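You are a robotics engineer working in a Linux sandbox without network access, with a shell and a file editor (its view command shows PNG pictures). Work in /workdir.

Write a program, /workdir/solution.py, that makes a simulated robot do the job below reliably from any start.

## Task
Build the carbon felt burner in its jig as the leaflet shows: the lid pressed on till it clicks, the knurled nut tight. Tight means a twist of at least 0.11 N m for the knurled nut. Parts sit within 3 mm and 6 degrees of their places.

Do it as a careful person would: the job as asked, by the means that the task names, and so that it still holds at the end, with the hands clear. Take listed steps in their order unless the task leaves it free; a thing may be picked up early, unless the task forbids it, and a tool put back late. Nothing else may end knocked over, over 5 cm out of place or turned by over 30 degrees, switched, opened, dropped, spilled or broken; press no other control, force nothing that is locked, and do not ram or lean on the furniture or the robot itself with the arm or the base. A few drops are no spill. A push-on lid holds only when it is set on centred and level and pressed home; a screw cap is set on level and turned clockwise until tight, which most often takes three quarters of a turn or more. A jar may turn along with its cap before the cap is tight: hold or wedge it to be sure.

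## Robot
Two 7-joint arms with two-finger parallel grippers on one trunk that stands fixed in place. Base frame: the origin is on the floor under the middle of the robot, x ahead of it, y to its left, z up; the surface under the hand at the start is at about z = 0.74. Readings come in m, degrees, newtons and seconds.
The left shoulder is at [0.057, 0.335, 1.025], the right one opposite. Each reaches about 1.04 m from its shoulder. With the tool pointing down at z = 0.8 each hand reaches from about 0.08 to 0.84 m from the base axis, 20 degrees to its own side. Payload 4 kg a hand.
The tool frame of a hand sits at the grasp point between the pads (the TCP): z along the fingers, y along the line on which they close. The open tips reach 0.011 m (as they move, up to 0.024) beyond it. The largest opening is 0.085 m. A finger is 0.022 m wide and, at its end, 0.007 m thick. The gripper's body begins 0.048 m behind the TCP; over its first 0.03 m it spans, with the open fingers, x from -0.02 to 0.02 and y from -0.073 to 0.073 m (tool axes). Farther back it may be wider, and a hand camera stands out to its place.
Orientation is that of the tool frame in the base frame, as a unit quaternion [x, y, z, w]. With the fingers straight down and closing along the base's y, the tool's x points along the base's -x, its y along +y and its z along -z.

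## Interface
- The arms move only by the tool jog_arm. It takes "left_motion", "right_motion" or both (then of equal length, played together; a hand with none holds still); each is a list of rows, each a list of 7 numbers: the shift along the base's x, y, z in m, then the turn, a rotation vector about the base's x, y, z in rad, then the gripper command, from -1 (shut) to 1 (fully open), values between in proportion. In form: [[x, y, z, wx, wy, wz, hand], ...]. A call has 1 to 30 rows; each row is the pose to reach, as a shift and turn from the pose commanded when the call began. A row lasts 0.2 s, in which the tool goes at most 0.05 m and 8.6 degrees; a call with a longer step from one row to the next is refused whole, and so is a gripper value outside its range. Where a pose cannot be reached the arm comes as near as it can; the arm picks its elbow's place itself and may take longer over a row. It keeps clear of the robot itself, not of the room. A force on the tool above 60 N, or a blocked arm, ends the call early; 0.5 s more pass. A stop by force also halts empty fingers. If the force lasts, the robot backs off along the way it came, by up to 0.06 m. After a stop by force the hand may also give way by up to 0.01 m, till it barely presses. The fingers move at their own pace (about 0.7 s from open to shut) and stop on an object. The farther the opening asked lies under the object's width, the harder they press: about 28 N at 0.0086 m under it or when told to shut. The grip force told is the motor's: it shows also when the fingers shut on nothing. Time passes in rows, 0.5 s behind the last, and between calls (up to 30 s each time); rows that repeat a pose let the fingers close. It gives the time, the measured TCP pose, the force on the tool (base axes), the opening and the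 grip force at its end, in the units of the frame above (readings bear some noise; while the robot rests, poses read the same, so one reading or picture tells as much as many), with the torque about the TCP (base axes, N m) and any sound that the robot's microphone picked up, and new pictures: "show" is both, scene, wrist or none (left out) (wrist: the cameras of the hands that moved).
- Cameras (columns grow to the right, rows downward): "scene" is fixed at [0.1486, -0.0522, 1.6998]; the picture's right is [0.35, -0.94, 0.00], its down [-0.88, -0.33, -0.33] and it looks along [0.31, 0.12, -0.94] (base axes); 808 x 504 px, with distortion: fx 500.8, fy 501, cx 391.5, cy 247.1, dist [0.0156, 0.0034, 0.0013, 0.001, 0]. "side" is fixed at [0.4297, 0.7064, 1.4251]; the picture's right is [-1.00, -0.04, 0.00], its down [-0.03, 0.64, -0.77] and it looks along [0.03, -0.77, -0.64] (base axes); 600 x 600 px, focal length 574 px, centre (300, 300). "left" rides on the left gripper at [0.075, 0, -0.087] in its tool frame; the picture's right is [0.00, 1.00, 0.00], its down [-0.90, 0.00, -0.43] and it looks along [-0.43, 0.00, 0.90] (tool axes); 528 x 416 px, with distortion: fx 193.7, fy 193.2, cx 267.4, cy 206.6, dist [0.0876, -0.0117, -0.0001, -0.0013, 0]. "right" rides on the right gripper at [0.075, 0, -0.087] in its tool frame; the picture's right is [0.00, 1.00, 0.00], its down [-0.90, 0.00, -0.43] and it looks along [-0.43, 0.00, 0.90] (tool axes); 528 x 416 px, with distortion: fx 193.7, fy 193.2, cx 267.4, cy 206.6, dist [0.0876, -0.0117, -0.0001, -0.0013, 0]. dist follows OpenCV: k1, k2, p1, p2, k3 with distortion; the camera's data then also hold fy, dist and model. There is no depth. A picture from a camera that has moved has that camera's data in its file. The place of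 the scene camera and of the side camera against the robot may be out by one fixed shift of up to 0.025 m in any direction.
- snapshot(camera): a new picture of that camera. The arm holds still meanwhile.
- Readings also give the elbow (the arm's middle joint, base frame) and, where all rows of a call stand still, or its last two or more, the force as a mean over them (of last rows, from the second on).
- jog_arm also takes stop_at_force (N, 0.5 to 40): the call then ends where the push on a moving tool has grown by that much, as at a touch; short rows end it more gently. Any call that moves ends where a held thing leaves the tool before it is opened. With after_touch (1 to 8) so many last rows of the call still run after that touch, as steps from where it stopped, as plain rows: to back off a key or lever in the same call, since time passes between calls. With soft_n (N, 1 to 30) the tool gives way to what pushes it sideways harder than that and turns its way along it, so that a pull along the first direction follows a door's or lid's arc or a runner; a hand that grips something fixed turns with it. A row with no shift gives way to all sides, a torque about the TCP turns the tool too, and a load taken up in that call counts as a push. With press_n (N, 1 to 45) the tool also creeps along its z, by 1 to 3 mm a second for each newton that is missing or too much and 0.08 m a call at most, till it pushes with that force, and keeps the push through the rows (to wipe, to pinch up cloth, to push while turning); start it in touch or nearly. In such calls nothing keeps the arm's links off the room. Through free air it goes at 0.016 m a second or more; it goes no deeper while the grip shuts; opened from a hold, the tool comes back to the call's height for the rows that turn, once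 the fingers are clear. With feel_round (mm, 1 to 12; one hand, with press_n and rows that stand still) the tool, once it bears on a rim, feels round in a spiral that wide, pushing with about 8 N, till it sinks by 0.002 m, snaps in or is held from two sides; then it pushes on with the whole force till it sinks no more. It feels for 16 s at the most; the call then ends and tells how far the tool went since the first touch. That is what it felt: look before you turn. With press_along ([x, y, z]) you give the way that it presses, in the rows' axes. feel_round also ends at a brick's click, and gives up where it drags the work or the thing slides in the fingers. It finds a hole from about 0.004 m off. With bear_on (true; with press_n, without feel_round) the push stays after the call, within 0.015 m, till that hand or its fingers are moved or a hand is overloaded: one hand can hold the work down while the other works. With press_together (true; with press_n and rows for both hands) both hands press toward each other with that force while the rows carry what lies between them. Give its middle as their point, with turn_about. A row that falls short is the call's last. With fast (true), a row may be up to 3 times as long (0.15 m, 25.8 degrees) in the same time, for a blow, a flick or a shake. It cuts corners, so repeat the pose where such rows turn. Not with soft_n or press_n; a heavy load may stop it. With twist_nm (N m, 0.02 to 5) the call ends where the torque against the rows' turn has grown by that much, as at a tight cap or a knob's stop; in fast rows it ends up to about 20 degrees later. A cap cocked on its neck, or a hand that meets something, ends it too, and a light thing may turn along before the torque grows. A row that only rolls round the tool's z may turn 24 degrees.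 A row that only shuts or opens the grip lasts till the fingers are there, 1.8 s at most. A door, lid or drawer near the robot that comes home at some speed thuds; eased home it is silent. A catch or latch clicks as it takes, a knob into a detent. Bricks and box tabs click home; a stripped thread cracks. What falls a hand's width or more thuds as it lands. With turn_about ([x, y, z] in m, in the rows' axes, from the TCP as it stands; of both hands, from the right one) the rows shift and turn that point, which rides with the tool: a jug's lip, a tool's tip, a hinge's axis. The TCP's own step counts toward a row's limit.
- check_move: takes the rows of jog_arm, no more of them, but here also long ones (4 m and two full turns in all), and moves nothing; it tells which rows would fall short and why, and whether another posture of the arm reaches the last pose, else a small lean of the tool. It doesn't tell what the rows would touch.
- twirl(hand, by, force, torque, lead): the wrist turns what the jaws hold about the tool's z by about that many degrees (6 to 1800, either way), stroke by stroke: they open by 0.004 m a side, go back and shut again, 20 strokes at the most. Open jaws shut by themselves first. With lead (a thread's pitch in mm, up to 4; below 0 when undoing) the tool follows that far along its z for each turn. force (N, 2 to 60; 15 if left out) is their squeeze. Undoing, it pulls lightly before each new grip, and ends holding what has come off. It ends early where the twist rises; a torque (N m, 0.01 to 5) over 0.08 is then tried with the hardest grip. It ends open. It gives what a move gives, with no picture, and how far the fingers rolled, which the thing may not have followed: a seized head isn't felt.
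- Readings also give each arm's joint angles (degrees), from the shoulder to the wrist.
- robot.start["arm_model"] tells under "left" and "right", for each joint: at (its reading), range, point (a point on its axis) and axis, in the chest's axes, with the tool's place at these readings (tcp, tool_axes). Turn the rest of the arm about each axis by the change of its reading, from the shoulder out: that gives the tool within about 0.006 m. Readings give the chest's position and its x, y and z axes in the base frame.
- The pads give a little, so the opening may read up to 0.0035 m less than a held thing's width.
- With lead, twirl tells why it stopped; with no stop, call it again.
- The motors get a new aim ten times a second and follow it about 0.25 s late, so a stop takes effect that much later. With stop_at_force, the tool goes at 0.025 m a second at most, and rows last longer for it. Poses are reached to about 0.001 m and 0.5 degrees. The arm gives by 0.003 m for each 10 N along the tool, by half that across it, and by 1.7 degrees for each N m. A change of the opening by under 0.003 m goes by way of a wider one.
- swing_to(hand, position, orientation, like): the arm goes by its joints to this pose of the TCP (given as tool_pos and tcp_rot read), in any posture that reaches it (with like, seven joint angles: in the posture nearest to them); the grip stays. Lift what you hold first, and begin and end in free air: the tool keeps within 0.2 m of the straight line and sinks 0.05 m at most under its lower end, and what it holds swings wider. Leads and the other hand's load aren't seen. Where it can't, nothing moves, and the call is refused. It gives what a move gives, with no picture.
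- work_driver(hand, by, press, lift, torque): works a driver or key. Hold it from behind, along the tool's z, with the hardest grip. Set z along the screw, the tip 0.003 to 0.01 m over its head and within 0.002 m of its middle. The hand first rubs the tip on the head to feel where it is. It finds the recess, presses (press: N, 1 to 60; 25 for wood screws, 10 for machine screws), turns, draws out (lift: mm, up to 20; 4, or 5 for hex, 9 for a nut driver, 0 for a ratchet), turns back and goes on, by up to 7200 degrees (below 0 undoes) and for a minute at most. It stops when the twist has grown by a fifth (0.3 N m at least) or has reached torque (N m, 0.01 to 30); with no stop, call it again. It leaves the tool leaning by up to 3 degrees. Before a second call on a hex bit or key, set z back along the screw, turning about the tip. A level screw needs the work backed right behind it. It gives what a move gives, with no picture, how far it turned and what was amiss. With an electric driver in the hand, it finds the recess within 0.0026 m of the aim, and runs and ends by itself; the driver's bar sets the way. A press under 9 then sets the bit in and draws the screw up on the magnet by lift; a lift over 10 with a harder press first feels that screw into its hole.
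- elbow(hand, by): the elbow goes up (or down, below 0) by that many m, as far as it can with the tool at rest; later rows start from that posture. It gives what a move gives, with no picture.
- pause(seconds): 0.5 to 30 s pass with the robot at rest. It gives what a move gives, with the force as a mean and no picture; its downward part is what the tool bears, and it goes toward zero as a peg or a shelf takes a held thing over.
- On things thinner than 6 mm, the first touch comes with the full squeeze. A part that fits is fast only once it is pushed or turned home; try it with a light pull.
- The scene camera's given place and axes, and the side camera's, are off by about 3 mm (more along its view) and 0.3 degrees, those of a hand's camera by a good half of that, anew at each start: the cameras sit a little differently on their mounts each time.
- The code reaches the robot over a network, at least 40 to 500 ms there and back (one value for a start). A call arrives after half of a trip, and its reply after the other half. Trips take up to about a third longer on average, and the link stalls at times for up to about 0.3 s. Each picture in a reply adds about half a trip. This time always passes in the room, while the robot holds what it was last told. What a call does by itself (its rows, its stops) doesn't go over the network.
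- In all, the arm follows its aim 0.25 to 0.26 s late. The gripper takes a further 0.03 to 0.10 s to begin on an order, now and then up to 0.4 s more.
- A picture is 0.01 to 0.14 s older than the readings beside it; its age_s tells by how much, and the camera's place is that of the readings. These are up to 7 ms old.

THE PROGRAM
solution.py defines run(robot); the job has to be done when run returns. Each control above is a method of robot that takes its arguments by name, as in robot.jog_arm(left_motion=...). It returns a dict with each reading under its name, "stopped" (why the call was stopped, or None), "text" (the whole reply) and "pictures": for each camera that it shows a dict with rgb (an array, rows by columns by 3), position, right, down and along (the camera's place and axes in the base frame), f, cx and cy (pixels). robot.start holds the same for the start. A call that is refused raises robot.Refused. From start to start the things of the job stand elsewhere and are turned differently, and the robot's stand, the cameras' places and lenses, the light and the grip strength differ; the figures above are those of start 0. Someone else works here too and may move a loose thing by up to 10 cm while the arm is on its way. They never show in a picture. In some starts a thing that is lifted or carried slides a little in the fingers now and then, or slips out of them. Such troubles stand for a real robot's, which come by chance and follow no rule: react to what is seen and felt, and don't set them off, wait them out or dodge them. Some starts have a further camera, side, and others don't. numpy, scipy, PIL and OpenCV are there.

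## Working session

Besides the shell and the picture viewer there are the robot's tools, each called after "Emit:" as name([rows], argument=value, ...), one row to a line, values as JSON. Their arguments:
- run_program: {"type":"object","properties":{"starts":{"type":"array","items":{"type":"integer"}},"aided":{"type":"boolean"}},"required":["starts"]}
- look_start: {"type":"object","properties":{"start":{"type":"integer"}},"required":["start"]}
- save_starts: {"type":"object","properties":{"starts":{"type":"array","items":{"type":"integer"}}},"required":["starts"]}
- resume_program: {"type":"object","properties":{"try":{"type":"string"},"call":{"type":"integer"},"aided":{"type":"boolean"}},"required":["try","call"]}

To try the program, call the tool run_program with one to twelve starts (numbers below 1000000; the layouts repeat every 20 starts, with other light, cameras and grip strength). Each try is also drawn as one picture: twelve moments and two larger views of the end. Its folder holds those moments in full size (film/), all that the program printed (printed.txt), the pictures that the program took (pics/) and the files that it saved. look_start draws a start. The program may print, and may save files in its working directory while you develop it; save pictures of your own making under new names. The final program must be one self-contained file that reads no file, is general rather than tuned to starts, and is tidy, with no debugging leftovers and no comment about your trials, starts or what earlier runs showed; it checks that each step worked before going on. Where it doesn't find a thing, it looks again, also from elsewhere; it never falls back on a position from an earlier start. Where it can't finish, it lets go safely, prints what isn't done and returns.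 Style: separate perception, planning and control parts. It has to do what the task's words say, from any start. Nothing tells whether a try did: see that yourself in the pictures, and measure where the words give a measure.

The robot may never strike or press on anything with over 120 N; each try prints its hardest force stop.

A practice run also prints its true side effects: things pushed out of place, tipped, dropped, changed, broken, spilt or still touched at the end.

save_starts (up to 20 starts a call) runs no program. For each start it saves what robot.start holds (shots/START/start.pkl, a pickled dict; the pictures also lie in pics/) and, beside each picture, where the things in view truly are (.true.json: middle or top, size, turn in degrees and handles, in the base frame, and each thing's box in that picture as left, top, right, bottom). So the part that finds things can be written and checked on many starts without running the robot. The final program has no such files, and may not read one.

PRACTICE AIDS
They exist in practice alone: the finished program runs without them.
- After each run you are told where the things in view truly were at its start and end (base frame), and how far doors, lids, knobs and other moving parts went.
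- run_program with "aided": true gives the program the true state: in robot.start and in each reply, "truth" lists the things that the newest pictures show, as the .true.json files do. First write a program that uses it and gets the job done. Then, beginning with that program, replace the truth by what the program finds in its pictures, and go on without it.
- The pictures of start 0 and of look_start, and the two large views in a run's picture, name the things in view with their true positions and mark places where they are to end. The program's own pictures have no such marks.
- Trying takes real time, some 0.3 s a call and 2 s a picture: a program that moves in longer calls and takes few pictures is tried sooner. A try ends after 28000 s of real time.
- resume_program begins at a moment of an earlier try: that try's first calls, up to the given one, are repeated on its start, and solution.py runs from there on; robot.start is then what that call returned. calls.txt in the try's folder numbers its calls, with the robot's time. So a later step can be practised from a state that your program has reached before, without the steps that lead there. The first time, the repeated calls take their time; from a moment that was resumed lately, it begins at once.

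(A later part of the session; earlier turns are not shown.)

```bash
cd /workdir && cat src/k_job.py
```

```text
# ======================================================================================
# Control: the job
# ======================================================================================

SLID = 0.0009           # a held part that shows this far from where it did has moved in the fingers
HOME_PLAY = 0.0022      # a part's top is to be this near to its height


class Job:
    def __init__(self, robot):
        self.hands = {side: Hand(robot, side) for side in SIDES}
        self.lookout = Lookout(self.hands)
        self.regrips = 0

    @property
    def room(self):
        return self.lookout.room

    @property
    def bench(self):
        return self.room.bench

    # ---------------------------------------------------------------- picking up and putting down

    def choose(self, part, pose, turning):
        """The best hand and grasp that reach the part and then the burner, or a free spot if it is to be turned."""
        endings = set_downs if turning else over_burner
        options = [(grasp.cost + wrist_strain(grasp.rotation, side) + 1.5 * rank, side, grasp)
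                   for grasp in grasps_for(part, pose, self.room, turning)
                   for rank, side in enumerate(hands_for(pose.centre)) if wrist_strain(grasp.rotation, side) < 1.1]
        options.sort(key=lambda option: option[0])
        clear = ((side, grasp) for _, side, grasp in options if is_clear(grasp, part, self.room))
        for side, grasp in itertools.islice(clear, 120 if turning else 30):
            hand = self.lookout.take(side)
            lifted = np.r_[grasp.position[:2], TRAVEL_HEIGHT]
            way = hand.route(grasp.approach, grasp.rotation)
            way += [(grasp.position, grasp.rotation), (lifted, grasp.rotation)]
            if not hand.can_reach(way):
                continue
            for position, rotation in itertools.islice(endings(part, grasp, self.room, side), 6):
                above = np.r_[position[:2], TRAVEL_HEIGHT]
                between = ((lifted + above) / 2, tool_rotation(60 * hand.sign))
                if hand.can_reach(way + [between, (above, rotation), (position, rotation)]):
                    note("  grasp", side, "yaw", int(yaw_of(grasp.rotation)), "tilt", int(angle_between(grasp.rotation[:, 2], -UP)), "cost", round(grasp.cost, 2), "held", grasp.held.centre, grasp.held.axis, best_release(part, grasp.held)[:2] if turning else "")  #DBG
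                    return hand, grasp, (position, rotation)
        return None

    def pick(self, hand, pose, grasp):
        """Takes hold of the part; False if the fingers did not get it."""
        hand.opening = grasp.opening
        hand.travel(grasp.approach, grasp.rotation, rest=1)
        if hand.move(grasp.position, pace=0.004, rest=1, stop_at_force=4):
            if hand.take_hold(grasp.width):
                note("  closed", hand.width, hand.force, hand.reply[hand.side + "_grasp_force"])  #DBG
                grasp.held = Pose(pose.seen_from(hand.position, hand.rotation).centre * [1, 0, 1], grasp.held.axis)
                return True
            hand.grip(grasp.opening)
        self.lookout.misses.append(pose.centre)
        note("  PICK FAILED", hand.position, grasp.position, hand.force)  #DBG
        hand.move(grasp.approach, pace=0.01)
        return False

    def carry(self, hand, part, grasp):
        """Takes the part above the burner; False if it does not sit in the fingers as it should."""
        before = measure_in_hand(part, grasp.held, hand.look())
        hand.move(hand.aim + 0.02 * UP, pace=0.006)
        hand.travel(self.bench.tin + TRAVEL_HEIGHT * UP, TOOL_DOWN, pace=0.025, rest=2)
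        view = hand.look()
        after, loose = (measure_in_hand(part, before.pose, view, loose) for loose in (False, True))
        note("  in hand", grasp.held.centre * 1e3, before.pose.centre * 1e3, round(before.score, 2), after.pose.centre * 1e3, round(after.score, 2), "free", loose.pose.centre * 1e3, loose.pose.axis, round(loose.score, 2), hand.width)  #DBG
        if np.linalg.norm(after.pose.centre - before.pose.centre) > SLID or loose.score > after.score + 0.15:
            note("  SLID")  #DBG
            grasp.held = loose.pose
            return False
        grasp.held = Pose((before.pose.centre + after.pose.centre) / 2, grasp.held.axis)
        return True

    def set_down(self, hand, part, grasp, position, rotation):
        """Lowers the held part onto the board, and lets go."""
        hand.travel(position + 0.03 * UP, rotation, pace=0.025)
        if hand.move(position + 0.006 * UP, pace=0.003, stop_at_force=3):
            hand.move(position - 0.0008 * UP, pace=0.001, stop_at_force=2.5)
        note("  set down at", (hand.position - position) * 1e3, hand.force, hand.width)  #DBG
        pose = grasp.held.carried_by(hand.position, hand.rotation)
        self.room.loose[part] = Sighting(part, pose, 0.0)
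        self.lookout.upper_ends[part] = pose.axis
        hand.grip(grasp.opening)
        hand.move(hand.aim - 0.04 * hand.aim_rotation[:, 2], pace=0.008)

    def put_aside(self, hand, part, grasp):
        """Puts the held part on a free spot of the board, the way up that it is held."""
        hand.move(np.r_[hand.aim[:2], max(hand.aim[2], TRAVEL_HEIGHT)], pace=0.006)
        as_held = replace(grasp, held=Pose(grasp.held.centre, grasp.held.axis * -np.sign(grasp.held.axis[2])))
        for end in set_downs(part, as_held, self.room, hand.side):
            if hand.can_reach(hand.route(*end)):
                return self.set_down(hand, part, grasp, *end)
        raise Trouble(f"there is no room to put the {part.name} down")

    def stand_up(self, part, pose):
        """Moves a part that leans, lies or is hard to get at to a free spot, and turns it toward upright."""
        plan = self.choose(part, pose, turning=True)
        if plan is None:
            self.lookout.misses.append(pose.centre)
            return
        hand, grasp, end = plan
        if self.pick(hand, pose, grasp):
            hand.move(hand.aim + 0.02 * UP, pace=0.006)
            self.set_down(hand, part, grasp, *end)

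    # ---------------------------------------------------------------- putting a part on the burner

    def lower_on(self, hand, part, grasp):
        """Lowers the held part onto the burner, feeling round where it meets a rim.

        Gives how far above its loose seat it stays; infinity if it has gone beside the burner.
        """
        def tool_at(height):
            return self.bench.tin + (height + part.height / 2) * UP - TOOL_DOWN @ grasp.held.centre

        seat = tool_at(part.loose_seat)
        hand.move(tool_at(STUD_TOP + 0.012), TOOL_DOWN, pace=0.01, rest=1)
        hand.move(tool_at(part.entry + 0.002), pace=0.004, stop_at_force=4)
        for reach in (3, 3, 4, None):
            hand.move(seat - 0.006 * UP, pace=part.pace, stop_at_force=4)
            note("  down", (hand.position - seat) * 1e3, hand.force, hand.reply["stopped"] is not None)  #DBG
            if hand.position[2] < seat[2] + 0.0012 or reach is None:
                break
            hand.press(8, feel_round=reach)
            note("  felt", (hand.position - seat) * 1e3, hand.force, hand.reply["stopped"])  #DBG
            if np.linalg.norm((hand.position - seat)[:2]) > 0.0055:
                return np.inf
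            if hand.position[2] < seat[2] + 0.0012:
                hand.move(np.r_[seat[:2], hand.aim[2] + 0.0005], rest=1)
                note("  centred", (hand.position - seat) * 1e3, hand.force)  #DBG
                break
        return hand.position[2] - seat[2]

    def let_go(self, hand, part):
        hand.grip(2 * part.radius + 0.010)
        hand.move(np.r_[hand.aim[:2], 0.84 + 0.015 * (part.seat > 0.78)], pace=0.012)

    def let_go_of_lid(self, hand):
        """Lets go just above its catch, which the jolt of opening fingers would set off short of home."""
        if "snap" not in hand.sounds:
            hand.move(np.r_[hand.aim[:2], hand.position[2] + 0.003], pace=0.0015, rest=1)
        note("  release", hand.position, hand.force)  #DBG
        self.let_go(hand, LID)

    def press_top(self, hand, part, force, yaw=0):
        """Touches the part's top with both finger tips, and presses if need be; gives how much too high it stays."""
        top = self.bench.tin + (part.seat + part.height + finger_reach(part.press_opening)) * UP
        clear = top + (max(part.entry - part.seat, STUD_TOP - part.seat - part.height) + 0.008) * UP
        hand.move(np.r_[hand.aim[:2], max(clear[2], hand.aim[2])], pace=0.012)
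        hand.opening = part.press_opening
        hand.move(clear, tool_rotation(yaw * hand.sign), rest=4)
        if hand.move(top + 0.004 * UP, pace=0.003, stop_at_force=3):
            hand.move(top - 0.005 * UP, pace=0.001, stop_at_force=3)
        note("  touch", (hand.position - top) * 1e3, hand.force)  #DBG
        if hand.reply["stopped"] and (hand.position[2] > top[2] + HOME_PLAY or part is LID):
            hand.press(force if hand.position[2] < top[2] + 0.007 else 6, rows=8)
            note("  press", force, (hand.position - top) * 1e3, hand.force, hand.sounds)  #DBG
        rise = hand.position[2] - top[2]
        hand.move(np.r_[hand.aim[:2], clear[2]], pace=0.012)
        return rise

    def finish_plain(self, hand, part):
        self.let_go(hand, part)
        return abs(self.press_top(hand, part, 6)) < HOME_PLAY

    def finish_lid(self, hand, part):
        """Presses the lid till it clicks; False if it is not on."""
        self.let_go_of_lid(hand)
        for force, yaw in ((22, 0), (32, 90), (42, 45)):
            rise = self.press_top(hand, part, force, yaw)
            if "snap" in hand.sounds:
                return True
            if rise < -0.003 or rise > 0.005:
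                break
        return False

    # ---------------------------------------------------------------- the nut

    def straddle_nut(self, hand, depth, rotation=None):
        """Brings the open fingers round the nut, their tips so far below its top when it is home."""
        at = self.bench.tin + (NUT.seat + NUT.height - depth + finger_reach(2 * NUT.radius)) * UP
        hand.opening = 2 * NUT.radius + 0.012
        hand.move(np.r_[at[:2], hand.aim[2]], rotation, rest=3)
        hand.move(at, pace=0.004, rest=1, stop_at_force=4)

    def run_nut_down(self, hand):
        """Twirls the nut till the twist rises."""
        for _ in range(5):
            hand.twirl(by=1800, force=20, torque=NUT_TWIRL, lead=NUT_PITCH_MM)
            note("  twirl", hand.position, [l for l in hand.reply["text"].splitlines() if not l.startswith(("left", "right", "chest"))])  #DBG
            if "twist" in (hand.reply["stopped"] or ""):
                break
            self.straddle_nut(hand, 0.007)

    def tighten_nut(self, hand):
        """Turns slowly with the hardest grip; True once the nut bears a twist well over the one asked for."""
        for twist in NUT_TWISTS:
            self.straddle_nut(hand, NUT.grip, tool_rotation(45 + 45 * hand.sign))
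            hand.grip(0.0)
            hand.twist(45, twist + 0.02)
            tight = hand.wind_up(twist) and hand.width > NUT.radius
            note("  tighten", twist, tight, hand.width, hand.torque, yaw_of(hand.rotation), hand.reply[hand.side + "_grasp_force"])  #DBG
            hand.grip(2 * NUT.radius + 0.012)
            if tight:
                return True
        return False

    def undo_nut(self, hand):
        """Unscrews a nut that has seized on its way, and leaves it on the stud's end."""
        self.straddle_nut(hand, 0.005)
        for _ in range(4):
            hand.twirl(by=-1080, force=35, lead=-NUT_PITCH_MM)
            note("  undo", hand.position, hand.width, [l for l in hand.reply["text"].splitlines() if not l.startswith(("left", "right", "chest"))])  #DBG
            if hand.width < 2 * NUT.radius + 0.002:
                break

    def finish_nut(self, hand, part):
        """Screws the nut down and tight; False if it has to be set on anew."""
        hand.press(4, rows=4)
        for attempt in range(3):
            self.run_nut_down(hand)
            self.let_go(hand, part)
            hand.park()
            hand.travel(self.bench.tin + TRAVEL_HEIGHT * UP, TOOL_DOWN)
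            rise = self.press_top(hand, part, 6)
            if rise < -HOME_PLAY:
                return False
            if rise < HOME_PLAY and self.tighten_nut(hand):
                self.let_go(hand, part)
                return True
            if rise > HOME_PLAY and attempt:
                break
            self.straddle_nut(hand, 0.007)
        self.undo_nut(hand)
        self.let_go(hand, part)
        return False

    # ---------------------------------------------------------------- the whole

    def try_part(self, part, pose):
        """One go at a part that was just seen: it is stood up, put aside again, or built in, which gives True."""
        plan = pose.tilt < 0.1 and self.choose(part, pose, turning=False)
        if not plan:
            self.stand_up(part, pose)
            return False
        hand, grasp, _ = plan
        if not self.pick(hand, pose, grasp):
            return False
        if not self.carry(hand, part, grasp) and self.regrips < 3:
            self.regrips += 1
            self.put_aside(hand, part, grasp)
            return False
        hand.sounds.clear()
        rise = self.lower_on(hand, part, grasp)
        if part is NUT and rise < -0.0025:      # its thread catches one way up only, and its faces look alike
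            grasp.held = Pose(grasp.held.centre, -grasp.held.axis)
            rise = np.inf
        if rise > max(0.0015, (part.entry - part.loose_seat) / 3):
            note("  STUCK", rise)  #DBG
            self.put_aside(hand, part, grasp)
            return False
        self.room.loose.pop(part, None)
        self.lookout.upper_ends.pop(part, None)
        return {LID: self.finish_lid, NUT: self.finish_nut}.get(part, self.finish_plain)(hand, part)

    def build_in(self, part):
        last_place, self.regrips = None, 0
        self.lookout.misses.clear()
        for _ in range(16):
            pose = self.lookout.locate(part, last_place)
            try:
                if self.try_part(part, pose):
                    self.bench.built.append(part)
                    return
                last_place = self.bench.tin
            except Dropped as loss:
                note("  DROPPED", loss.args[0])  #DBG
                last_place = loss.args[0]
                self.room.loose.pop(part, None)
        raise Trouble(f"the {part.name} would not go home")

    def build(self):
        self.lookout.get_ready()
        for part in PARTS:
            self.build_in(part)
            if part.seat < LID.seat:
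                hand = next(hand for hand in self.hands.values() if not hand.parked)
                self.bench.tin = (self.bench.tin + measure_tin(self.bench, self.lookout.burner_views(hand))) / 2
            note("  BUILT", part.name, self.bench.tin, max(hand.reply["time"] for hand in self.hands.values()))  #DBG

    def withdraw(self):
        """Lets go of whatever is held, only once it stands on something, and takes both hands away."""
        for hand in self.hands.values():
            try:
                if hand.load:
                    hand.opening = hand.load - 0.009
                    hand.move(np.r_[hand.aim[:2], TABLE_TOP], pace=0.004, stop_at_force=3)
                    hand.grip(hand.width + SPARE_OPENING)
                hand.park()
            except (Dropped, hand.robot.Refused):
                hand.park()


def run(robot):
    job = Job(robot)
    try:
        job.build()
    except (Trouble, robot.Refused) as trouble:
        built = job.bench.built if job.room else []
        print(f"Stopped: {trouble}. Not built in:", ", ".join(part.name for part in PARTS if part not in built))
    finally:
        job.withdraw()
```

```bash
cd /workdir && cat src/a_head.py src/i_hand.py
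```

```text
"""Builds the carbon felt burner in its jig, in the leaflet's order.

Perception  The hands' cameras are calibrated over the jig. Board, tin, leaflet and parts are found by
            fitting their drawings to pictures from several sides.
Planning    Grasps and free spots are chosen so that the whole hand keeps clear of all that was seen.
Control     Each part is seen from near by, stood upright if need be, lowered onto the burner by feel and
            checked by touch. The lid is pressed till it clicks, and the nut is turned till it bears the twist.
"""

import itertools
import re
from dataclasses import dataclass, field, replace
from functools import cached_property, lru_cache

import cv2
import numpy as np
from scipy.spatial.transform import Rotation

# ======================================================================================
# The job: sizes in metres, heights in the base frame
# ======================================================================================

TABLE_TOP, BOARD_TOP, JIG_TOP = 0.740, 0.752, 0.764
BOARD_HALF = np.array([0.13, 0.21])
JIG_HALF, TIN_HALF, STUD_TOP = 0.045, 0.035, 0.808
LEAFLET_HALF, LEAFLET_TOP, LEAFLET_LEAN = 0.21, 1.005, 36.0
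PEG_ON_BOARD = np.array([-0.060, 0.166, 0.0])
NUT_PITCH_MM = 0.8
NUT_TWIRL = 0.16                                # N m, at which running the nut down ends
NUT_TWISTS = (0.17, 0.17, 0.15, 0.135, 0.125)   # N m to be borne, grip by grip: all over the 0.11 asked for


@dataclass(frozen=True)
class Part:
    """A round part. Its drawing is in mm: radii, and heights from its lower face."""
    name: str
    material: str
    solid: tuple                # rings of material: (inner radius, outer radius, bottom, top)
    edges: tuple                # circles that show as an edge: (radius, height)
    lines: tuple = ()           # circles that show as a thin bright line
    cover: tuple = ()           # rings of other parts that hide some of it
    reversible: bool = True     # whether both of its ends look alike
    grip: float = 0.0           # how far below its top the finger tips go
    press_opening: float = 0.0  # at which the finger tips meet its top alone
    entry: float = 0.0          # the height of its lower face when it meets the burner
    seat: float = 0.0           # and when it is home
    travel: float = 0.0         # the last of the way there, which takes pressing or screwing
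    pace: float = 0.0015        # how far a row goes while the hand feels for its seat

    @property
    def loose_seat(self):
        return self.seat + self.travel

    @property
    def tipping(self):
        """The tilt, in degrees, from which it no longer falls back onto its lower face."""
        _, radius, bottom, top = self.solid[0]
        return np.degrees(np.arctan2(2 * radius, top - bottom))

    @property
    def flat(self):
        """Whether it would hardly stay on its side."""
        return self.tipping > 73

    @property
    def radius(self):
        return max(ring[1] for ring in self.solid) / 1000

    @property
    def height(self):
        return max(ring[3] for ring in self.solid) / 1000


TIN = Part("burner tin", "steel", solid=((26.2, 27.8, 0, 15),),
           edges=(), lines=((27, 15),), reversible=False, seat=BOARD_TOP)
TUBE = Part("brass core tube", "brass", solid=((3, 6.25, 0, 31.5),),
            edges=((6.3, 31), (2.9, 31), (5.9, 0.3), (2.9, 0.3)),
            grip=0.012, press_opening=0.008, entry=STUD_TOP, seat=0.756)
FELT = Part("carbon felt coil", "black", solid=((7.1, 15.5, 0, 24),),
            edges=((15.4, 23.2), (7.1, 23.5), (15.2, 0.4), (7.5, 0.2)),
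            grip=0.009, press_opening=0.018, entry=0.7875, seat=0.756)
WALL = Part("drilled inner wall", "steel", solid=((16.3, 18, 0, 24),),
            edges=((17.9, 0.2), (16.3, 0.2), (17.9, 23.8), (16.3, 23.8)), lines=((17, 23.6), (17, 0.4)),
            grip=0.009, press_opening=0.031, entry=0.780, seat=0.756)
WICK = Part("white wick ring", "white", solid=((18.5, 25.2, 0, 22),),
            edges=((25.3, 21.3), (18.6, 21.3), (25, 0.3), (19.3, 0)),
            grip=0.008, press_opening=0.042, entry=0.780, seat=0.756)
LID = Part("brown burner lid", "brown", solid=((28.5, 30, 0, 21), (19, 30, 18.5, 21)),
           edges=((29.9, 20.3), (29.8, 0)), lines=((19.2, 20.3),), reversible=False,
           grip=0.011, press_opening=0.042, entry=0.768, seat=0.761, travel=0.002, pace=0.0006)
GAUZE = Part("gauze cover", "steel", solid=((19.8, 21.4, 0, 9), (3, 21.4, 6, 9)),
             edges=((6.8, 9), (2.7, 9), (21.4, 0)), lines=((20.6, 9),), reversible=False,
             grip=0.006, press_opening=0.028, entry=0.803, seat=0.782)
SPREADER = Part("brass flame spreader", "brass", solid=((3, 13.8, 3, 10), (3, 10, 0, 4)),
                edges=((13.9, 10), (3.1, 10), (13.7, 3), (10, 0)), reversible=False,
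                grip=0.006, press_opening=0.012, entry=STUD_TOP, seat=0.791)
NUT = Part("knurled nut", "steel", solid=((3, 9.6, 0, 12),),
           edges=((9.7, 11.6), (3, 11.6), (9.5, 0.3), (3, 0.3)),
           grip=0.009, press_opening=0.008, entry=STUD_TOP, seat=0.801, travel=0.005)
PARTS = (TUBE, FELT, WALL, WICK, LID, GAUZE, SPREADER, NUT)     # in the leaflet's order
# ======================================================================================
# Control: one hand
# ======================================================================================

FULL_OPENING = 0.085
HOME_POSTURE = [-50, 25, -70, 90, 25, 85, 140]


class Trouble(Exception):
    """A step did not work."""


class Dropped(Exception):
    """What a hand held has left it."""


class Hand:
    """One arm. Rows count from the commanded pose, which is kept here; readings scatter round it."""

    def __init__(self, robot, side):
        self.robot, self.side, self.sign = robot, side, SIDES[side]
        self.camera = Camera()
        self.opening, self.parked, self.load = FULL_OPENING, False, None
        self.offsets, self.sounds = [], set()
        self._read(robot.start)
        self._lose_aim()

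    def _read(self, reply):
        self.reply = reply
        self.position = np.array(reply[f"{self.side}_tool_pos"], float)
        self.rotation = Rotation.from_quat(reply[f"{self.side}_tcp_rot"]).as_matrix()
        self.force = np.array(reply[f"{self.side}_contact_force"], float)
        self.torque = np.array(reply[f"{self.side}_torque"], float)
        self.width = reply[f"{self.side}_width"]
        self.sounds.update(re.findall(r"[a-z]+", str(reply.get("heard") or "")))

    def _lose_aim(self):
        """After the arm has moved by itself, the reading is the best guess of the commanded pose."""
        self.aim, self.aim_rotation, self.aim_readings = self.position.copy(), self.rotation.copy(), 1

    def _mend_aim(self):
        self.aim_readings = min(self.aim_readings + 1, 30)
        error = self.position - self.aim
        twist = Rotation.from_matrix(self.rotation @ self.aim_rotation.T).as_rotvec()
        if np.linalg.norm(error) > 0.008 or np.linalg.norm(twist) > 0.05:
            self._lose_aim()
        elif np.linalg.norm(self.force) < 2.5:
            self.aim = self.aim + error / self.aim_readings
            self.aim_rotation = Rotation.from_rotvec(twist / self.aim_readings).as_matrix() @ self.aim_rotation

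    def _row(self, position, rotation, share=1.0):
        twist = Rotation.from_matrix(rotation @ self.aim_rotation.T).as_rotvec()
        grip = np.clip(2 * self.opening / FULL_OPENING - 1, -1, 1)
        return [float(value) for value in np.r_[share * (position - self.aim), share * twist, grip]]

    def jog(self, rows, **options):
        self.parked = False
        self._read(self.robot.jog_arm(**{f"{self.side}_motion": rows}, **options))
        if self.load and self.width < self.load - 0.0045:
            self.load = None
            self._lose_aim()
            raise Dropped(self.position)

    def still(self, count=1):
        return [self._row(self.aim, self.aim_rotation)] * count

    def move(self, position, rotation=None, pace=0.04, rest=0, **options):
        """Goes straight to the pose, pace metres a row. False if it was stopped or fell short."""
        position = np.array(position, float)
        rotation = self.aim_rotation if rotation is None else rotation
        for _ in range(40):
            whole = np.array(self._row(position, rotation))
            count = int(max(np.linalg.norm(whole[:3]) / pace, np.linalg.norm(whole[3:6]) / np.radians(8))) + 1
            now = min(count, 30 - rest)
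            rows = [self._row(position, rotation, (k + 1) / count) for k in range(now)]
            self.jog(rows + rows[-1:] * rest * (now == count), **options)
            shift = np.array(rows[-1][:3])
            if self.reply["stopped"]:
                touched = "stop_at_force" in options and "force" in self.reply["stopped"]
                if touched and np.linalg.norm(whole[3:6]) < 0.01:
                    self.aim = self.aim + unit(shift) * (unit(shift) @ (self.position - self.aim))
                else:
                    self._lose_aim()
                if "left the tool" in self.reply["stopped"]:
                    continue
                return False
            self.aim = self.aim + shift
            self.aim_rotation = Rotation.from_rotvec(rows[-1][3:6]).as_matrix() @ self.aim_rotation
            if now == count:
                break
        if rest or np.linalg.norm(self.position - self.aim) > 0.02:
            self._mend_aim()
        return np.linalg.norm(self.position - position) < 0.012

    def route(self, position, rotation):
        """The poses on the way there: up, across above everything, and down."""
        level = max(TRAVEL_HEIGHT, min(position[2], self.aim[2]))
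        start = np.r_[self.aim[:2], max(level, self.aim[2])]
        end = np.r_[position[:2], max(level, position[2])]
        poses = [(start, self.aim_rotation), (end, rotation), (position, rotation)]
        if Rotation.from_matrix(rotation @ self.aim_rotation.T).magnitude() > np.radians(110):
            poses.insert(1, ((start + end) / 2, tool_rotation(60 * self.sign)))
        return poses

    def travel(self, position, rotation, pace=0.04, rest=0):
        poses = self.route(np.array(position, float), rotation)
        wanted = [pose for pose, before in zip(poses, [(self.aim, self.aim_rotation)] + poses)
                  if np.linalg.norm(pose[0] - before[0]) > 0.002 or not np.allclose(pose[1], before[1], atol=0.01)]
        for pose in wanted[:-1]:
            self.move(*pose, pace)
        return self.move(position, rotation, pace, rest)

    def can_reach(self, poses):
        rows = [self._row(*pose) for pose in poses]
        try:
            return "every row is in reach" in self.robot.check_move(**{f"{self.side}_motion": rows})["text"]
        except self.robot.Refused:
            return False

    def grip(self, opening):
        self.opening, self.load = opening, None
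        self.jog(self.still())

    def take_hold(self, width):
        """Shuts on a thing of this width; from now on its loss raises Dropped. False if it is not there."""
        self.grip(width - 0.009)
        self.jog(self.still(2))
        self.load = width if -0.004 < self.width - width < 0.0025 else None
        return self.load is not None

    def twist(self, degrees, torque):
        """Turns clockwise, slowly, till the turn is over or the torque is felt."""
        rotations = [turn(-UP, degrees * (k + 1) / 30) @ self.aim_rotation for k in range(30)]
        self.jog([self._row(self.aim, rotation) for rotation in rotations], twist_nm=torque)
        self._lose_aim()

    def wind_up(self, torque):
        """Edges on clockwise; True as soon as the readings show that this torque is borne."""
        readings = []
        for _ in range(10):
            self.move(self.aim, turn(-UP, 0.8) @ self.aim_rotation)
            readings.append(self.torque[2])
            note("  wind", yaw_of(self.rotation), self.torque[2])  #DBG
            if readings[-1] > torque + 0.07 or (len(readings) >= 3 and np.mean(readings[-3:]) >= torque):
                return True
        return False

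    def press(self, force, rows=5, **options):
        self.jog(self.still(rows), press_n=force, **options)
        self._lose_aim()

    def twirl(self, **options):
        self._read(self.robot.twirl(hand=self.side, **options))
        self.opening, self.load = self.width, None
        self._lose_aim()

    def look(self):
        picture = self.robot.snapshot(camera=self.side)["pictures"][self.side]
        view = View(picture, self.camera, self.width)
        self.offsets.append(self.position - view.tool_position + self.camera.offset)
        return view

    def look_from(self, position, rotation):
        self.opening = FULL_OPENING
        self.travel(position, rotation, rest=2)
        return self.look()

    def park(self):
        """Out of the other hand's way, in a posture that leaves the wrist room to turn."""
        if self.parked:
            return
        position, rotation = np.array([0.40, 0.38 * self.sign, 1.10]), tool_rotation(20 * self.sign)
        if self.aim[2] < 0.97:
            self.move(np.r_[self.aim[:2], max(self.aim[2], TRAVEL_HEIGHT)])
            self.move([np.clip(self.aim[0], 0.36, 0.45), self.aim[1], 0.98])
        try:
            self._read(self.robot.swing_to(hand=self.side, position=position.tolist(), like=HOME_POSTURE,
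                                           orientation=Rotation.from_matrix(rotation).as_quat().tolist()))
            self.aim, self.aim_rotation, self.aim_readings = position, rotation, 30
            self._mend_aim()
        except self.robot.Refused:
            self.move(position, rotation)
        self.parked = True
```

```bash
cd /workdir && cat src/g_parts.py
```

```text
# ======================================================================================
# Perception: finding the loose parts
# ======================================================================================

LEVEL = (0.004, 0.004, 0.0005), (0, 0, 0.3)     # the play of a part that stands or lies level


@dataclass
class Sighting:
    part: Part
    pose: Pose
    score: float


def hull_points(part, pose):
    """Points on the rims and the flank of a part."""
    rings = {(radius, height) for inner, outer, bottom, top in part.solid
             for radius, height in ((inner, bottom), (outer, bottom), (outer, top), (inner, top),
                                    ((inner + outer) / 2, bottom), (outer, (bottom + top) / 2))}
    local = np.vstack([RING * radius + height * UP for radius, height in sorted(rings)]) / 1000
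    return pose.centre + (local - part.height / 2 * UP) @ frame_about(pose.axis)


def resting_height(part, axis, places, bench):
    """The height of the part's middle when it is let down at each of the places with this axis."""
    hull = hull_points(part, Pose(np.zeros(3), axis))
    hull = hull[hull[:, 2] < hull[:, 2].min() + JIG_TOP - TABLE_TOP]
    return (bench.ground(places[:, None] + hull) - hull[:, 2]).max(1)


def possible_axes(part):
    axes = [UP] + [turn(heading(yaw), tilt) @ UP for tilt, step in ((15, 45), (29, 30), (45, 30), (68, 30))
                   for yaw in range(0, 360, step)] + [heading(yaw) for yaw in range(0, 180, 15)]
    return axes if part.reversible else axes + [-axis for axis in axes[:9]]


def nearest_views(views, place, count):
    """The views that show the place best."""
    def remoteness(view):
        around = place + np.vstack([RING[::4] * 0.02, np.zeros(3)])
        return np.linalg.norm(view.position - place) / (view.sees(around).mean() + 1e-3) ** 2
    return [view for view in sorted(views, key=remoteness)[:count] if remoteness(view) < 2]


def rate(part, pose, views, bench):
    """A sighting whose score also counts whether the part could rest like that."""
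    if part.reversible and pose.axis[2] < 0:
        pose = Pose(pose.centre, -pose.axis)
    nudged = [turn(direction, 7) @ pose.axis for direction in RING[::3] @ frame_about(pose.axis)]
    rest, *others = (resting_height(part, axis, pose.centre[None], bench)[0] for axis in [pose.axis] + nudged)
    if bench.in_jig(pose.centre):
        doubt = 0.1 * ramp(pose.centre[2] - rest, 0.002, 0.01)
    else:
        doubt = 0.3 * ramp(abs(pose.centre[2] - rest), 0.002, 0.01) + 0.15 * ramp(rest - min(others), 0.0002, 0.001)
    doubt += 0.1 * (pose.tilt > 100) + 0.3 * (part.flat and abs(pose.axis[2]) < 0.35)
    doubt += 0.25 * ramp((abs(bench.on_board(pose.centre)[:2]) - BOARD_HALF).max(), 0.14, 0.24)
    return Sighting(part, pose, match(part, pose, views)[0] + 0.04 * is_square(pose.axis) - doubt)


def certainty(seen, views):
    """The score, with a reward for a drawing that fits closely: over 1 for a part that is really there."""
    return seen.score + 0.6 * exactness(seen.part, seen.pose, views)


def is_square(axis):
    """Whether a part with this axis stands or lies exactly level."""
    return min(abs(axis[2]), 1 - abs(axis[2])) < 1e-5


def settled(part, pose, bench):
    """A level part's height is known better from the ground that it stands on than from pictures."""
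    height = resting_height(part, pose.axis, pose.centre[None], bench)[0]
    if is_square(pose.axis) and abs(height - pose.centre[2]) < 0.003:
        return Pose(np.r_[pose.centre[:2], height], pose.axis)
    return pose


def upper_end_first(part, pose, known_axis, bench):
    """Where both ends look alike, the upper one is as it was let go, or else points up and off the board."""
    if known_axis is None:
        beyond = bench.on_board(pose.centre)[:2] / BOARD_HALF
        known_axis = UP + 0.3 * turn(UP, bench.yaw) @ np.r_[beyond ** 5 / (np.linalg.norm(beyond ** 5) + 1e-9), 0]
    return Pose(pose.centre, -pose.axis) if part.reversible and pose.axis @ known_axis < 0 else pose


def search_part(part, place, views, bench, reach, sinks=(0,)):
    """The best pose of the part within reach of the place, whichever way it stands, leans or lies.

    It is tried at each of the sinks below the height at which it would come to rest from above.
    """
    views = nearest_views(views, place, len(views) if len(views) <= 5 else 4)
    if not views:
        return None
    step = min(0.0025, 0.012 * min(np.linalg.norm(view.position - place) for view in views))
    grid = np.arange(-int(reach / step), int(reach / step) + 1) * step
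    places = box_corners(grid, grid, [0])
    places = place * [1, 1, 0] + places[np.linalg.norm(places, axis=1) <= reach]
    around = np.vstack([RING * (reach + part.radius + part.height) * share for share in (0.5, 1)])
    uneven = np.ptp(bench.ground(place + around)) > 0
    guesses = []
    for axis in possible_axes(part):
        if is_square(axis) or uneven:
            resting = places + np.outer(resting_height(part, axis, places, bench), UP)
            for centres in (resting - sink * UP for sink in sinks):
                middle = Pose(centres.mean(0), axis)
                scores = match(part, middle, views, centres - middle.centre)
                guesses.append((scores.max() - 0.1 * (axis[2] < -0.1), Pose(centres[scores.argmax()], axis)))
    guesses = [pose for _, pose in sorted(guesses, key=lambda guess: -guess[0])]
    poses = [refine_pose(part, pose, views) for pose in guesses[:4]]
    squares = [pose for pose in guesses if is_square(pose.axis)][:2]
    if poses[0].tilt < 20:
        squares.append(Pose(np.r_[poses[0].centre[:2], resting_height(part, UP, poses[0].centre[None], bench)]))
    poses = [pose for pose in poses if pose.tilt > 7] + [refine_pose(part, pose, views, *LEVEL) for pose in squares]
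    return max((rate(part, pose, views, bench) for pose in poses), key=lambda seen: certainty(seen, views))


def open_ground(plan, views, bench):
    """Where on the grid a loose part could be told from its surroundings: not at large things or off the table."""
    strange, _ = plan.lay(views, lambda view: ramp(abs(view.tones()[2]), 0.02, 0.055).astype(np.float32), BOARD_TOP)
    ground = (bench.leaflet_gap(plan.points + TABLE_TOP * UP) > 0.008) & (bench.height(plan.points, -0.004) < JIG_TOP)
    _, labels, stats, _ = cv2.connectedComponentsWithStats(((strange > 0.5) & ground).astype(np.uint8))
    large = (stats[:, 2:4].max(1) * plan.step > 0.14)[labels] & (labels > 0)
    return ground & (cv2.dilate(large.astype(np.uint8), np.ones((9, 9), np.uint8)) == 0)


def likely_places(part, plan, ground, views, bench):
    """Places where a lone patch of the part's material and size shows, the clearest first."""
    height = blur(np.minimum(bench.height(plan.points), BOARD_TOP), 4) + 0.75 * part.height
    looks, _ = plan.lay(views, lambda view: view.materials[part.material], height)
    size = max(part.radius, part.height / 3) + 0.002
    reach = np.arange(-int(size / plan.step) - 8, int(size / plan.step) + 9) * plan.step
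    distance = np.hypot(reach[:, None], reach)
    disc, ring = distance < size, abs(distance - size - 0.011) < 0.004
    patch = cv2.filter2D((looks * ground).astype(np.float32), -1, disc / disc.sum() - 1.5 * ring / ring.sum())
    patch = blur(patch, 1.5) * ground
    peaks = (patch == cv2.dilate(patch, (distance < min(size + 0.008, 0.017)).astype(np.uint8))) & (patch > 0.06)
    return (plan.points + height[..., None] * UP)[peaks][np.argsort(-patch[peaks])]


def overlap(part, place, other):
    return np.linalg.norm((place - other.pose.centre)[:2]) < 0.9 * max(part.radius, other.part.radius) + 0.004


def find_parts(parts, views, bench, margin, spare=1):
    """Sightings of as many of the parts as the views show, no two of them on one spot.

    They are looked for up to the margin beyond the board, each at so many spare places.
    """
    plan = Plan(0.002)
    ground = open_ground(plan, views, bench) & (abs(bench.on_board(plan.points)[..., :2]) < BOARD_HALF + margin).all(-1)
    candidates = []
    for part in sorted(parts, key=lambda part: (part.material == "steel", -part.radius)):
        taken = [other for other in candidates if other.score > (1.0 if other.part.material != part.material else 1.15)]
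        places = [place for place in likely_places(part, plan, ground, views, bench)
                  if not any(overlap(part, place, other) for other in taken)]
        for place in places[:spare + sum(other.material == part.material for other in PARTS)]:
            sighting = search_part(part, place, views, bench, 0.007 + 0.2 * max(part.radius, part.height))
            if sighting and sighting.score > 0.5:
                candidates.append(sighting)
                if sighting.score > 1.2:
                    break
    found = {}
    for sighting in sorted(candidates, key=lambda sighting: -sighting.score - 8 * sighting.part.radius):
        if sighting.part not in found and not any(
                overlap(sighting.part, sighting.pose.centre, other) for other in found.values()):
            found[sighting.part] = sighting
    return found


# ======================================================================================
# Perception: parts in the hand and in the burner
# ======================================================================================

def seated_pose(part, axis_foot):
    return Pose(axis_foot * [1, 1, 0] + (part.seat + part.height / 2) * UP)


def upper_drawing(part):
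    """The drawing of a part of which only the top shows."""
    high = part.height * 1000 - 2
    return replace(part, edges=tuple(edge for edge in part.edges if edge[1] > high),
                   lines=tuple(line for line in part.lines if line[1] > high),
                   solid=tuple((inner, outer, max(bottom, high), top)
                               for inner, outer, bottom, top in part.solid if top > high))


def measure_tin(bench, views):
    """The foot of the tin's axis from its rim, which the parts built in so far partly hide."""
    cover = tuple((inner, outer, bottom + 1000 * (part.seat - BOARD_TOP), top + 1000 * (part.seat - BOARD_TOP))
                  for part in bench.built for inner, outer, bottom, top in part.solid)
    drawing, pose = replace(TIN, cover=cover), seated_pose(TIN, bench.tin)
    if not bench.built:
        grid = np.arange(-0.008, 0.0081, 0.0005)
        shifts = box_corners(grid, grid, [0])
        pose = Pose(pose.centre + shifts[line_brightness(drawing, pose, views, shifts).argmax()])
    pose = refine_pose(drawing, pose, views, (0.001, 0.001, 0.0005), (0, 0, 0), (2, 1.5, 1.2, 1.2))
    return pose.centre * [1, 1, 0]


def line_brightness(part, pose, views, shifts):
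    """How well the part's bright lines, moved by each of the shifts, lie on bright lines of the views."""
    total = np.zeros(len(shifts))
    for view in views:
        shape = outline(part, pose, view)
        uv, normal = image_normals(view, shape.points[shape.bright] + shifts[:, None], shape.tangents[shape.bright])
        middle, left, right = (sample(view.blue, uv + k * normal) for k in (0, -2, 2))
        total += np.tanh((middle - np.maximum(left, right)) / 0.1).clip(0).mean(1)
    return total


def measure_in_burner(part, bench, views):
    """A sighting of the part's top, at or above its seat."""
    drawing, seated = upper_drawing(part), seated_pose(part, bench.tin)
    grid = np.arange(-0.003, 0.0031, 0.00075)
    shifts = box_corners(grid, grid, np.arange(-0.001, part.entry - part.seat + 0.002, 0.001))
    best = Pose(seated.centre + shifts[match(drawing, seated, views, shifts).argmax()])
    lean = (0.1 if best.centre[2] > seated.centre[2] + 0.0025 else 0.01,) * 3
    pose = refine_pose(drawing, best, views, (0.002, 0.002, 0.002), lean, (2, 1.5, 1.2, 1.2))
    return Sighting(part, Pose(pose.centre) if pose.tilt < 4 else pose, match(drawing, pose, views)[0])


def find_in_jig(part, bench, views):
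    """The best sighting of a part that sits on the burner, hangs on its stud or has fallen into the jig."""
    middle = bench.tin + 0.775 * UP
    sightings = [measure_in_burner(part, bench, views),
                 search_part(part, middle, views, bench, 0.015, np.arange(0, 0.0215, 0.003))]
    if max(certainty(seen, views) for seen in sightings if seen) < 1.4:
        sightings += [search_part(part, middle + 0.031 * way, views, bench, 0.019, (0, 0.005)) for way in RING[::4]]
    return max(filter(None, sightings), key=lambda seen: certainty(seen, views))


def measure_in_hand(part, expected, view, loose=False):
    """A sighting of the held part, given and returned in the tool's frame; a loose one may have sunk or turned."""
    rotation, position = view.tool_rotation, view.tool_position
    across, depth = np.arange(-0.006, 0.0061, 0.0005), np.arange(-0.004, 0.0121, 0.001) if loose else [0]
    shifts = box_corners(across, [0], depth) @ rotation.T
    guesses = []
    for degrees in range(-24, 25, 4) if loose else [0]:
        pose = Pose(expected.centre, turn([0, 1, 0], degrees) @ expected.axis).carried_by(position, rotation)
        scores = match(part, pose, [view], shifts) - loose * 20 * abs(shifts @ rotation[:, 0])
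        guesses.append((scores.max() - abs(degrees) / 500, Pose(pose.centre + shifts[scores.argmax()], pose.axis)))
    play = ((0.0003, 0.0003, 0.002), (0.05, 0.05, 0.05)) if loose else ((0.002, 0.002, 0.0001), (0, 0, 0))
    pose = refine_pose(part, max(guesses, key=lambda guess: guess[0])[1], [view], *play, (2.5, 2, 1.5, 1.2, 1.2))
    return Sighting(part, pose.seen_from(position, rotation), match(part, pose, [view])[0])
```

```bash
cd /workdir && cat n.sh ev.py a5.py recorder.py x_lid.py; cat x_lid1.py | tail -5
```

```text
#!/bin/bash
# n.sh run [pattern]: compact notes
sed -e 's/  */ /g' -e 's/\(\.[0-9][0-9][0-9]\)[0-9]\b/\1/g' -e 's/stopped in row/row/' -e 's/; the commanded pose.*//' runs/$1/notes.txt | grep -E "${2:-.}" | cut -c1-${3:-190}
"""ev.py PREFIX: one line per dev run"""
from rl import *
import re
for r in sorted(glob.glob('runs/%s_*'%sys.argv[1])):
    if not os.path.exists(r+'/notes.txt'): print(r,'no notes'); continue
    C=calls(r); N=open(r+'/notes.txt').read(); T={}
    for c in C:
        for t in c[2].get('truth') or []: T[t['name']]=t
    F=max((np.linalg.norm(c[2].get(s+'_contact_force',[0])),i) for i,c in enumerate(C) for s in SIDES if not (c[1].get('press_n',0)>20))
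    odd=[(p.name[-5:],T[p.name]['tilt']) for p in PARTS if p.name in T and T[p.name].get('tilt',0)>2]
    inc=[' '.join(l.split()[:2]) for l in N.splitlines() if re.search(r'SLID|DROP|STUCK|FAIL|felt \[|jig|REFUS|undo|Stopped|Error|press [346]|tighten \S+ False',l)]
    snd=[(i,c[2]['heard']) for i,c in enumerate(C) if c[2].get('heard')]
    print(r[5:],'Fmax %.0f@%d'%F,odd or '',snd,inc,'searches',len({l.split()[0] for l in N.splitlines() if ' search ' in l}),'setdowns',N.count('set down'))
from rl import *
def show(r,a,b,names):
    C=calls(r)
    for i in range(a,b):
        n,k,x=C[i]
        s='right' if 'right_motion' in k else 'left' if 'left_motion' in k else None
        o=[i,n,{kk:v for kk,v in k.items() if 'motion' not in kk}]
        if s and s+'_width' in x: o+=[np.array(x[s+'_tool_pos'])*1e3,x[s+'_width'],x[s+'_contact_force']]
        o+=[x.get('heard'),(x.get('stopped') or '')[:40]]
        for nm in names:
            t=tr(C[i],nm)
            if t: o+=[nm[-5:],np.array(t['centre'])*1e3,t.get('tilt')]
        print(*o)
if __name__=='__main__':
    show('runs/'+sys.argv[1],int(sys.argv[2]),int(sys.argv[3]),sys.argv[4:])


import pickle as _pk, io as _io, sys as _sys, traceback as _tb, time as _tm, resource as _rs
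np.set_printoptions(suppress=True, linewidth=200)
class _Rec:
    def __init__(s, r): s._r = r; s.n = 0; s.start = r.start; s.Refused = r.Refused; s.f = open('calls.pkl', 'wb')
    def __getattr__(s, n):
        f = getattr(s._r, n)
        def g(**k):
            try: r = f(**k)
            except s.Refused as e: print('REFUSED', n, e); raise
            _pk.dump((n, k, dict(r)), s.f); s.n += 1; return r
        return g
_run = run
def run(robot):
    global note
    rec = _Rec(robot); out = _sys.stdout; _sys.stdout = buf = _io.StringIO(); _n = note; t0 = _tm.process_time()
    note = lambda *w: _n('%3d' % rec.n, *w)
    try: _run(rec)
    except Exception: print(_tb.format_exc())
    finally:
        _sys.stdout = out; open('notes.txt', 'w').write(buf.getvalue()); rec.f.close()
        print('cpu', int(_tm.process_time() - t0), 'MB', _rs.getrusage(0).ru_maxrss // 1024, buf.getvalue().strip().splitlines()[-1][:200])

def _run(robot):
    job = Job(robot); hand = min(job.hands.values(), key=lambda h: h.position[2])
    def lid():
        t = [t for t in hand.reply.get('truth') or [] if t['name'] == LID.name]
        return (t[0]['centre'], t[0]['foot_top_z'], t[0]['yaw'], t[0]['tilt']) if t else None
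    def say(*w): note(*w, 'z', round(hand.position[2] * 1e3, 1), 'F', hand.force, 'Tz', hand.torque[2], hand.reply.get('heard'), (hand.reply['stopped'] or '')[-50:-25], lid())
    tin = np.r_[lid()[0][:2], 0]; job.lookout.room = Room(Bench(tin, 0, tin)); hand.opening = hand.width
    hand.move(np.r_[hand.aim[:2], 0.84], pace=0.012); say('start')
    def press(force):
        top = tin + (LID.seat + LID.height + finger_reach(LID.press_opening)) * UP
        hand.move(np.r_[tin[:2], 0.84], TOOL_DOWN, pace=0.012); hand.opening = LID.press_opening; hand.move(hand.aim, rest=4)
        hand.move(top + 0.004 * UP, pace=0.003, stop_at_force=3); hand.move(top - 0.005 * UP, pace=0.001, stop_at_force=3); say('touch', round((hand.position - top)[2] * 1e3, 1))
        for f in force:
            hand.press(f, rows=8); say('press', f, round((hand.position - top)[2] * 1e3, 1))
        hand.move(np.r_[hand.aim[:2], 0.84], pace=0.012); say('off')
    def pull(forces, twist=False):
        hand.move(np.r_[tin[:2], 0.84], TOOL_DOWN, pace=0.012); hand.opening = 0.072; hand.move(hand.aim, rest=4)
        at = tin + (LID.seat + LID.height - LID.grip + finger_reach(0.06)) * UP
        hand.move(at, pace=0.004, rest=1, stop_at_force=4); hand.grip(0.051); hand.jog(hand.still(2)); say('gripped', hand.width)
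        if twist: hand.twist(12, 0.25); say('twist', yaw_of(hand.rotation))
        for mm in forces:
            hand.move(at + mm / 1e3 * UP, pace=0.001, rest=2); say('pull', mm)
            if hand.force[2] > -1.5 and mm > 1.5: break
        hand.move(at, pace=0.001, stop_at_force=3); say('back')
        hand.grip(0.072); say('open'); hand.move(np.r_[tin[:2], 0.84], pace=0.012); say('up')
    def falls(heights):
        at = tin + (0.762 + LID.height - LID.grip + finger_reach(0.06)) * UP
        hand.move(np.r_[tin[:2], 0.84], TOOL_DOWN, pace=0.012); hand.opening = 0.070; hand.move(hand.aim, rest=4)
        for mm in heights:
            hand.move(at, pace=0.004, rest=1); hand.grip(0.051); hand.jog(hand.still(2))
            if mm > 0: hand.move(at + mm / 1e3 * UP, pace=0.0015, rest=1)
            else: hand.move(at + 0.003 * UP, pace=0.0015); hand.move(at + mm / 1e3 * UP, pace=0.0015, stop_at_force=4)
            say('held', mm); hand.grip(0.070); say('  open', mm)
            if 'snap' in hand.sounds: break
        hand.move(np.r_[tin[:2], 0.84], pace=0.012); say('up')
    def lift():
        hand.move(np.r_[tin[:2], 0.84], TOOL_DOWN, pace=0.012); hand.opening = 0.072; hand.move(hand.aim, rest=4)
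        at = tin + (LID.seat + LID.height - LID.grip + finger_reach(0.06)) * UP
        hand.move(at, pace=0.004, rest=1, stop_at_force=4); hand.grip(0.051); hand.jog(hand.still(2))
        hand.move(at + 0.005 * UP, pace=0.001, rest=2); hand.look(); say('lifted')
        note([(t['name'], t['foot_top_z']) for t in hand.reply['truth'] if 'tin' in t['name'] or 'tube' in t['name']])
        hand.move(at, pace=0.001, stop_at_force=3); hand.grip(0.072); hand.move(np.r_[tin[:2], 0.84], pace=0.012); say('up')
    def cycles(n):
        rng = np.random.default_rng(SEED)
        for k in range(n):
            dz = rng.uniform(-0.001, 0.001); err = np.r_[rng.normal(0, 0.0007, 2), 0]
            here = np.r_[lid()[0][:2], 0]
            at = here + (0.762 + LID.height - LID.grip + finger_reach(0.06) + dz) * UP
            hand.opening = 0.074; hand.move(np.r_[here[:2], 0.82], TOOL_DOWN, pace=0.012, rest=1)
            hand.move(at, pace=0.006, rest=1)
            hand.take_hold(0.06); hand.move(hand.aim + 0.012 * UP, pace=0.004)
            if 'snap' in hand.sounds: say('SNAP AT REGRIP'); break
            grasp = Grasp(at, TOOL_DOWN, 0.06, Pose(np.array([0, 0, finger_reach(0.06) - LID.grip + LID.height / 2]), -UP), 0)
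            job.bench.tin = here + err
            rise = job.lower_on(hand, LID, grasp); a = lid()[1][0]; f = hand.force[2]
            if "snap" not in hand.sounds: hand.move(np.r_[hand.aim[:2], hand.position[2] + 0.003], pace=0.0015, rest=1)
            b = lid()[1][0]
            job.let_go(hand, LID)
            note('CYCLE', k, np.round(err[:2] * 1e3, 1), 'rise %.1f' % (rise * 1e3), f, a, b, lid()[1][0], lid()[3], hand.sounds)
            if 'snap' in hand.sounds: break
    def cock():
        for k in range(25):
            here = np.r_[lid()[0][:2], 0]
            at = here + (0.762 + LID.height - LID.grip + finger_reach(0.06)) * UP
            hand.opening = 0.074; hand.move(np.r_[here[:2], 0.82], TOOL_DOWN, pace=0.012, rest=1)
            hand.move(at, pace=0.006, rest=1); hand.take_hold(0.06); hand.move(at + 0.008 * UP, pace=0.004)
            hand.move(at + 0.007 * UP + (0.0008 + 0.0001 * k) * heading(k * 77), rest=1); job.let_go(hand, LID); say('COCK', k)
            if lid()[3] > 3: break
        hand.sounds.clear()
        for force, yaw in ((22, 0), (32, 90), (42, 45)):
            rise = job.press_top(hand, LID, force, yaw); say('pressed', force, rise)
            if 'snap' in hand.sounds or rise < -0.003 or rise > 0.005: break
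    for step in PLAN: eval(step)
        for force, yaw in ((22, 0), (32, 90), (42, 45)):
            rise = job.press_top(hand, LID, force, yaw); say('pressed', force, rise)
            if 'snap' in hand.sounds or rise < -0.003 or rise > 0.005: break
    for step in PLAN: eval(step)
SEED=5; PLAN=['cycles(40)','press([22])']
```

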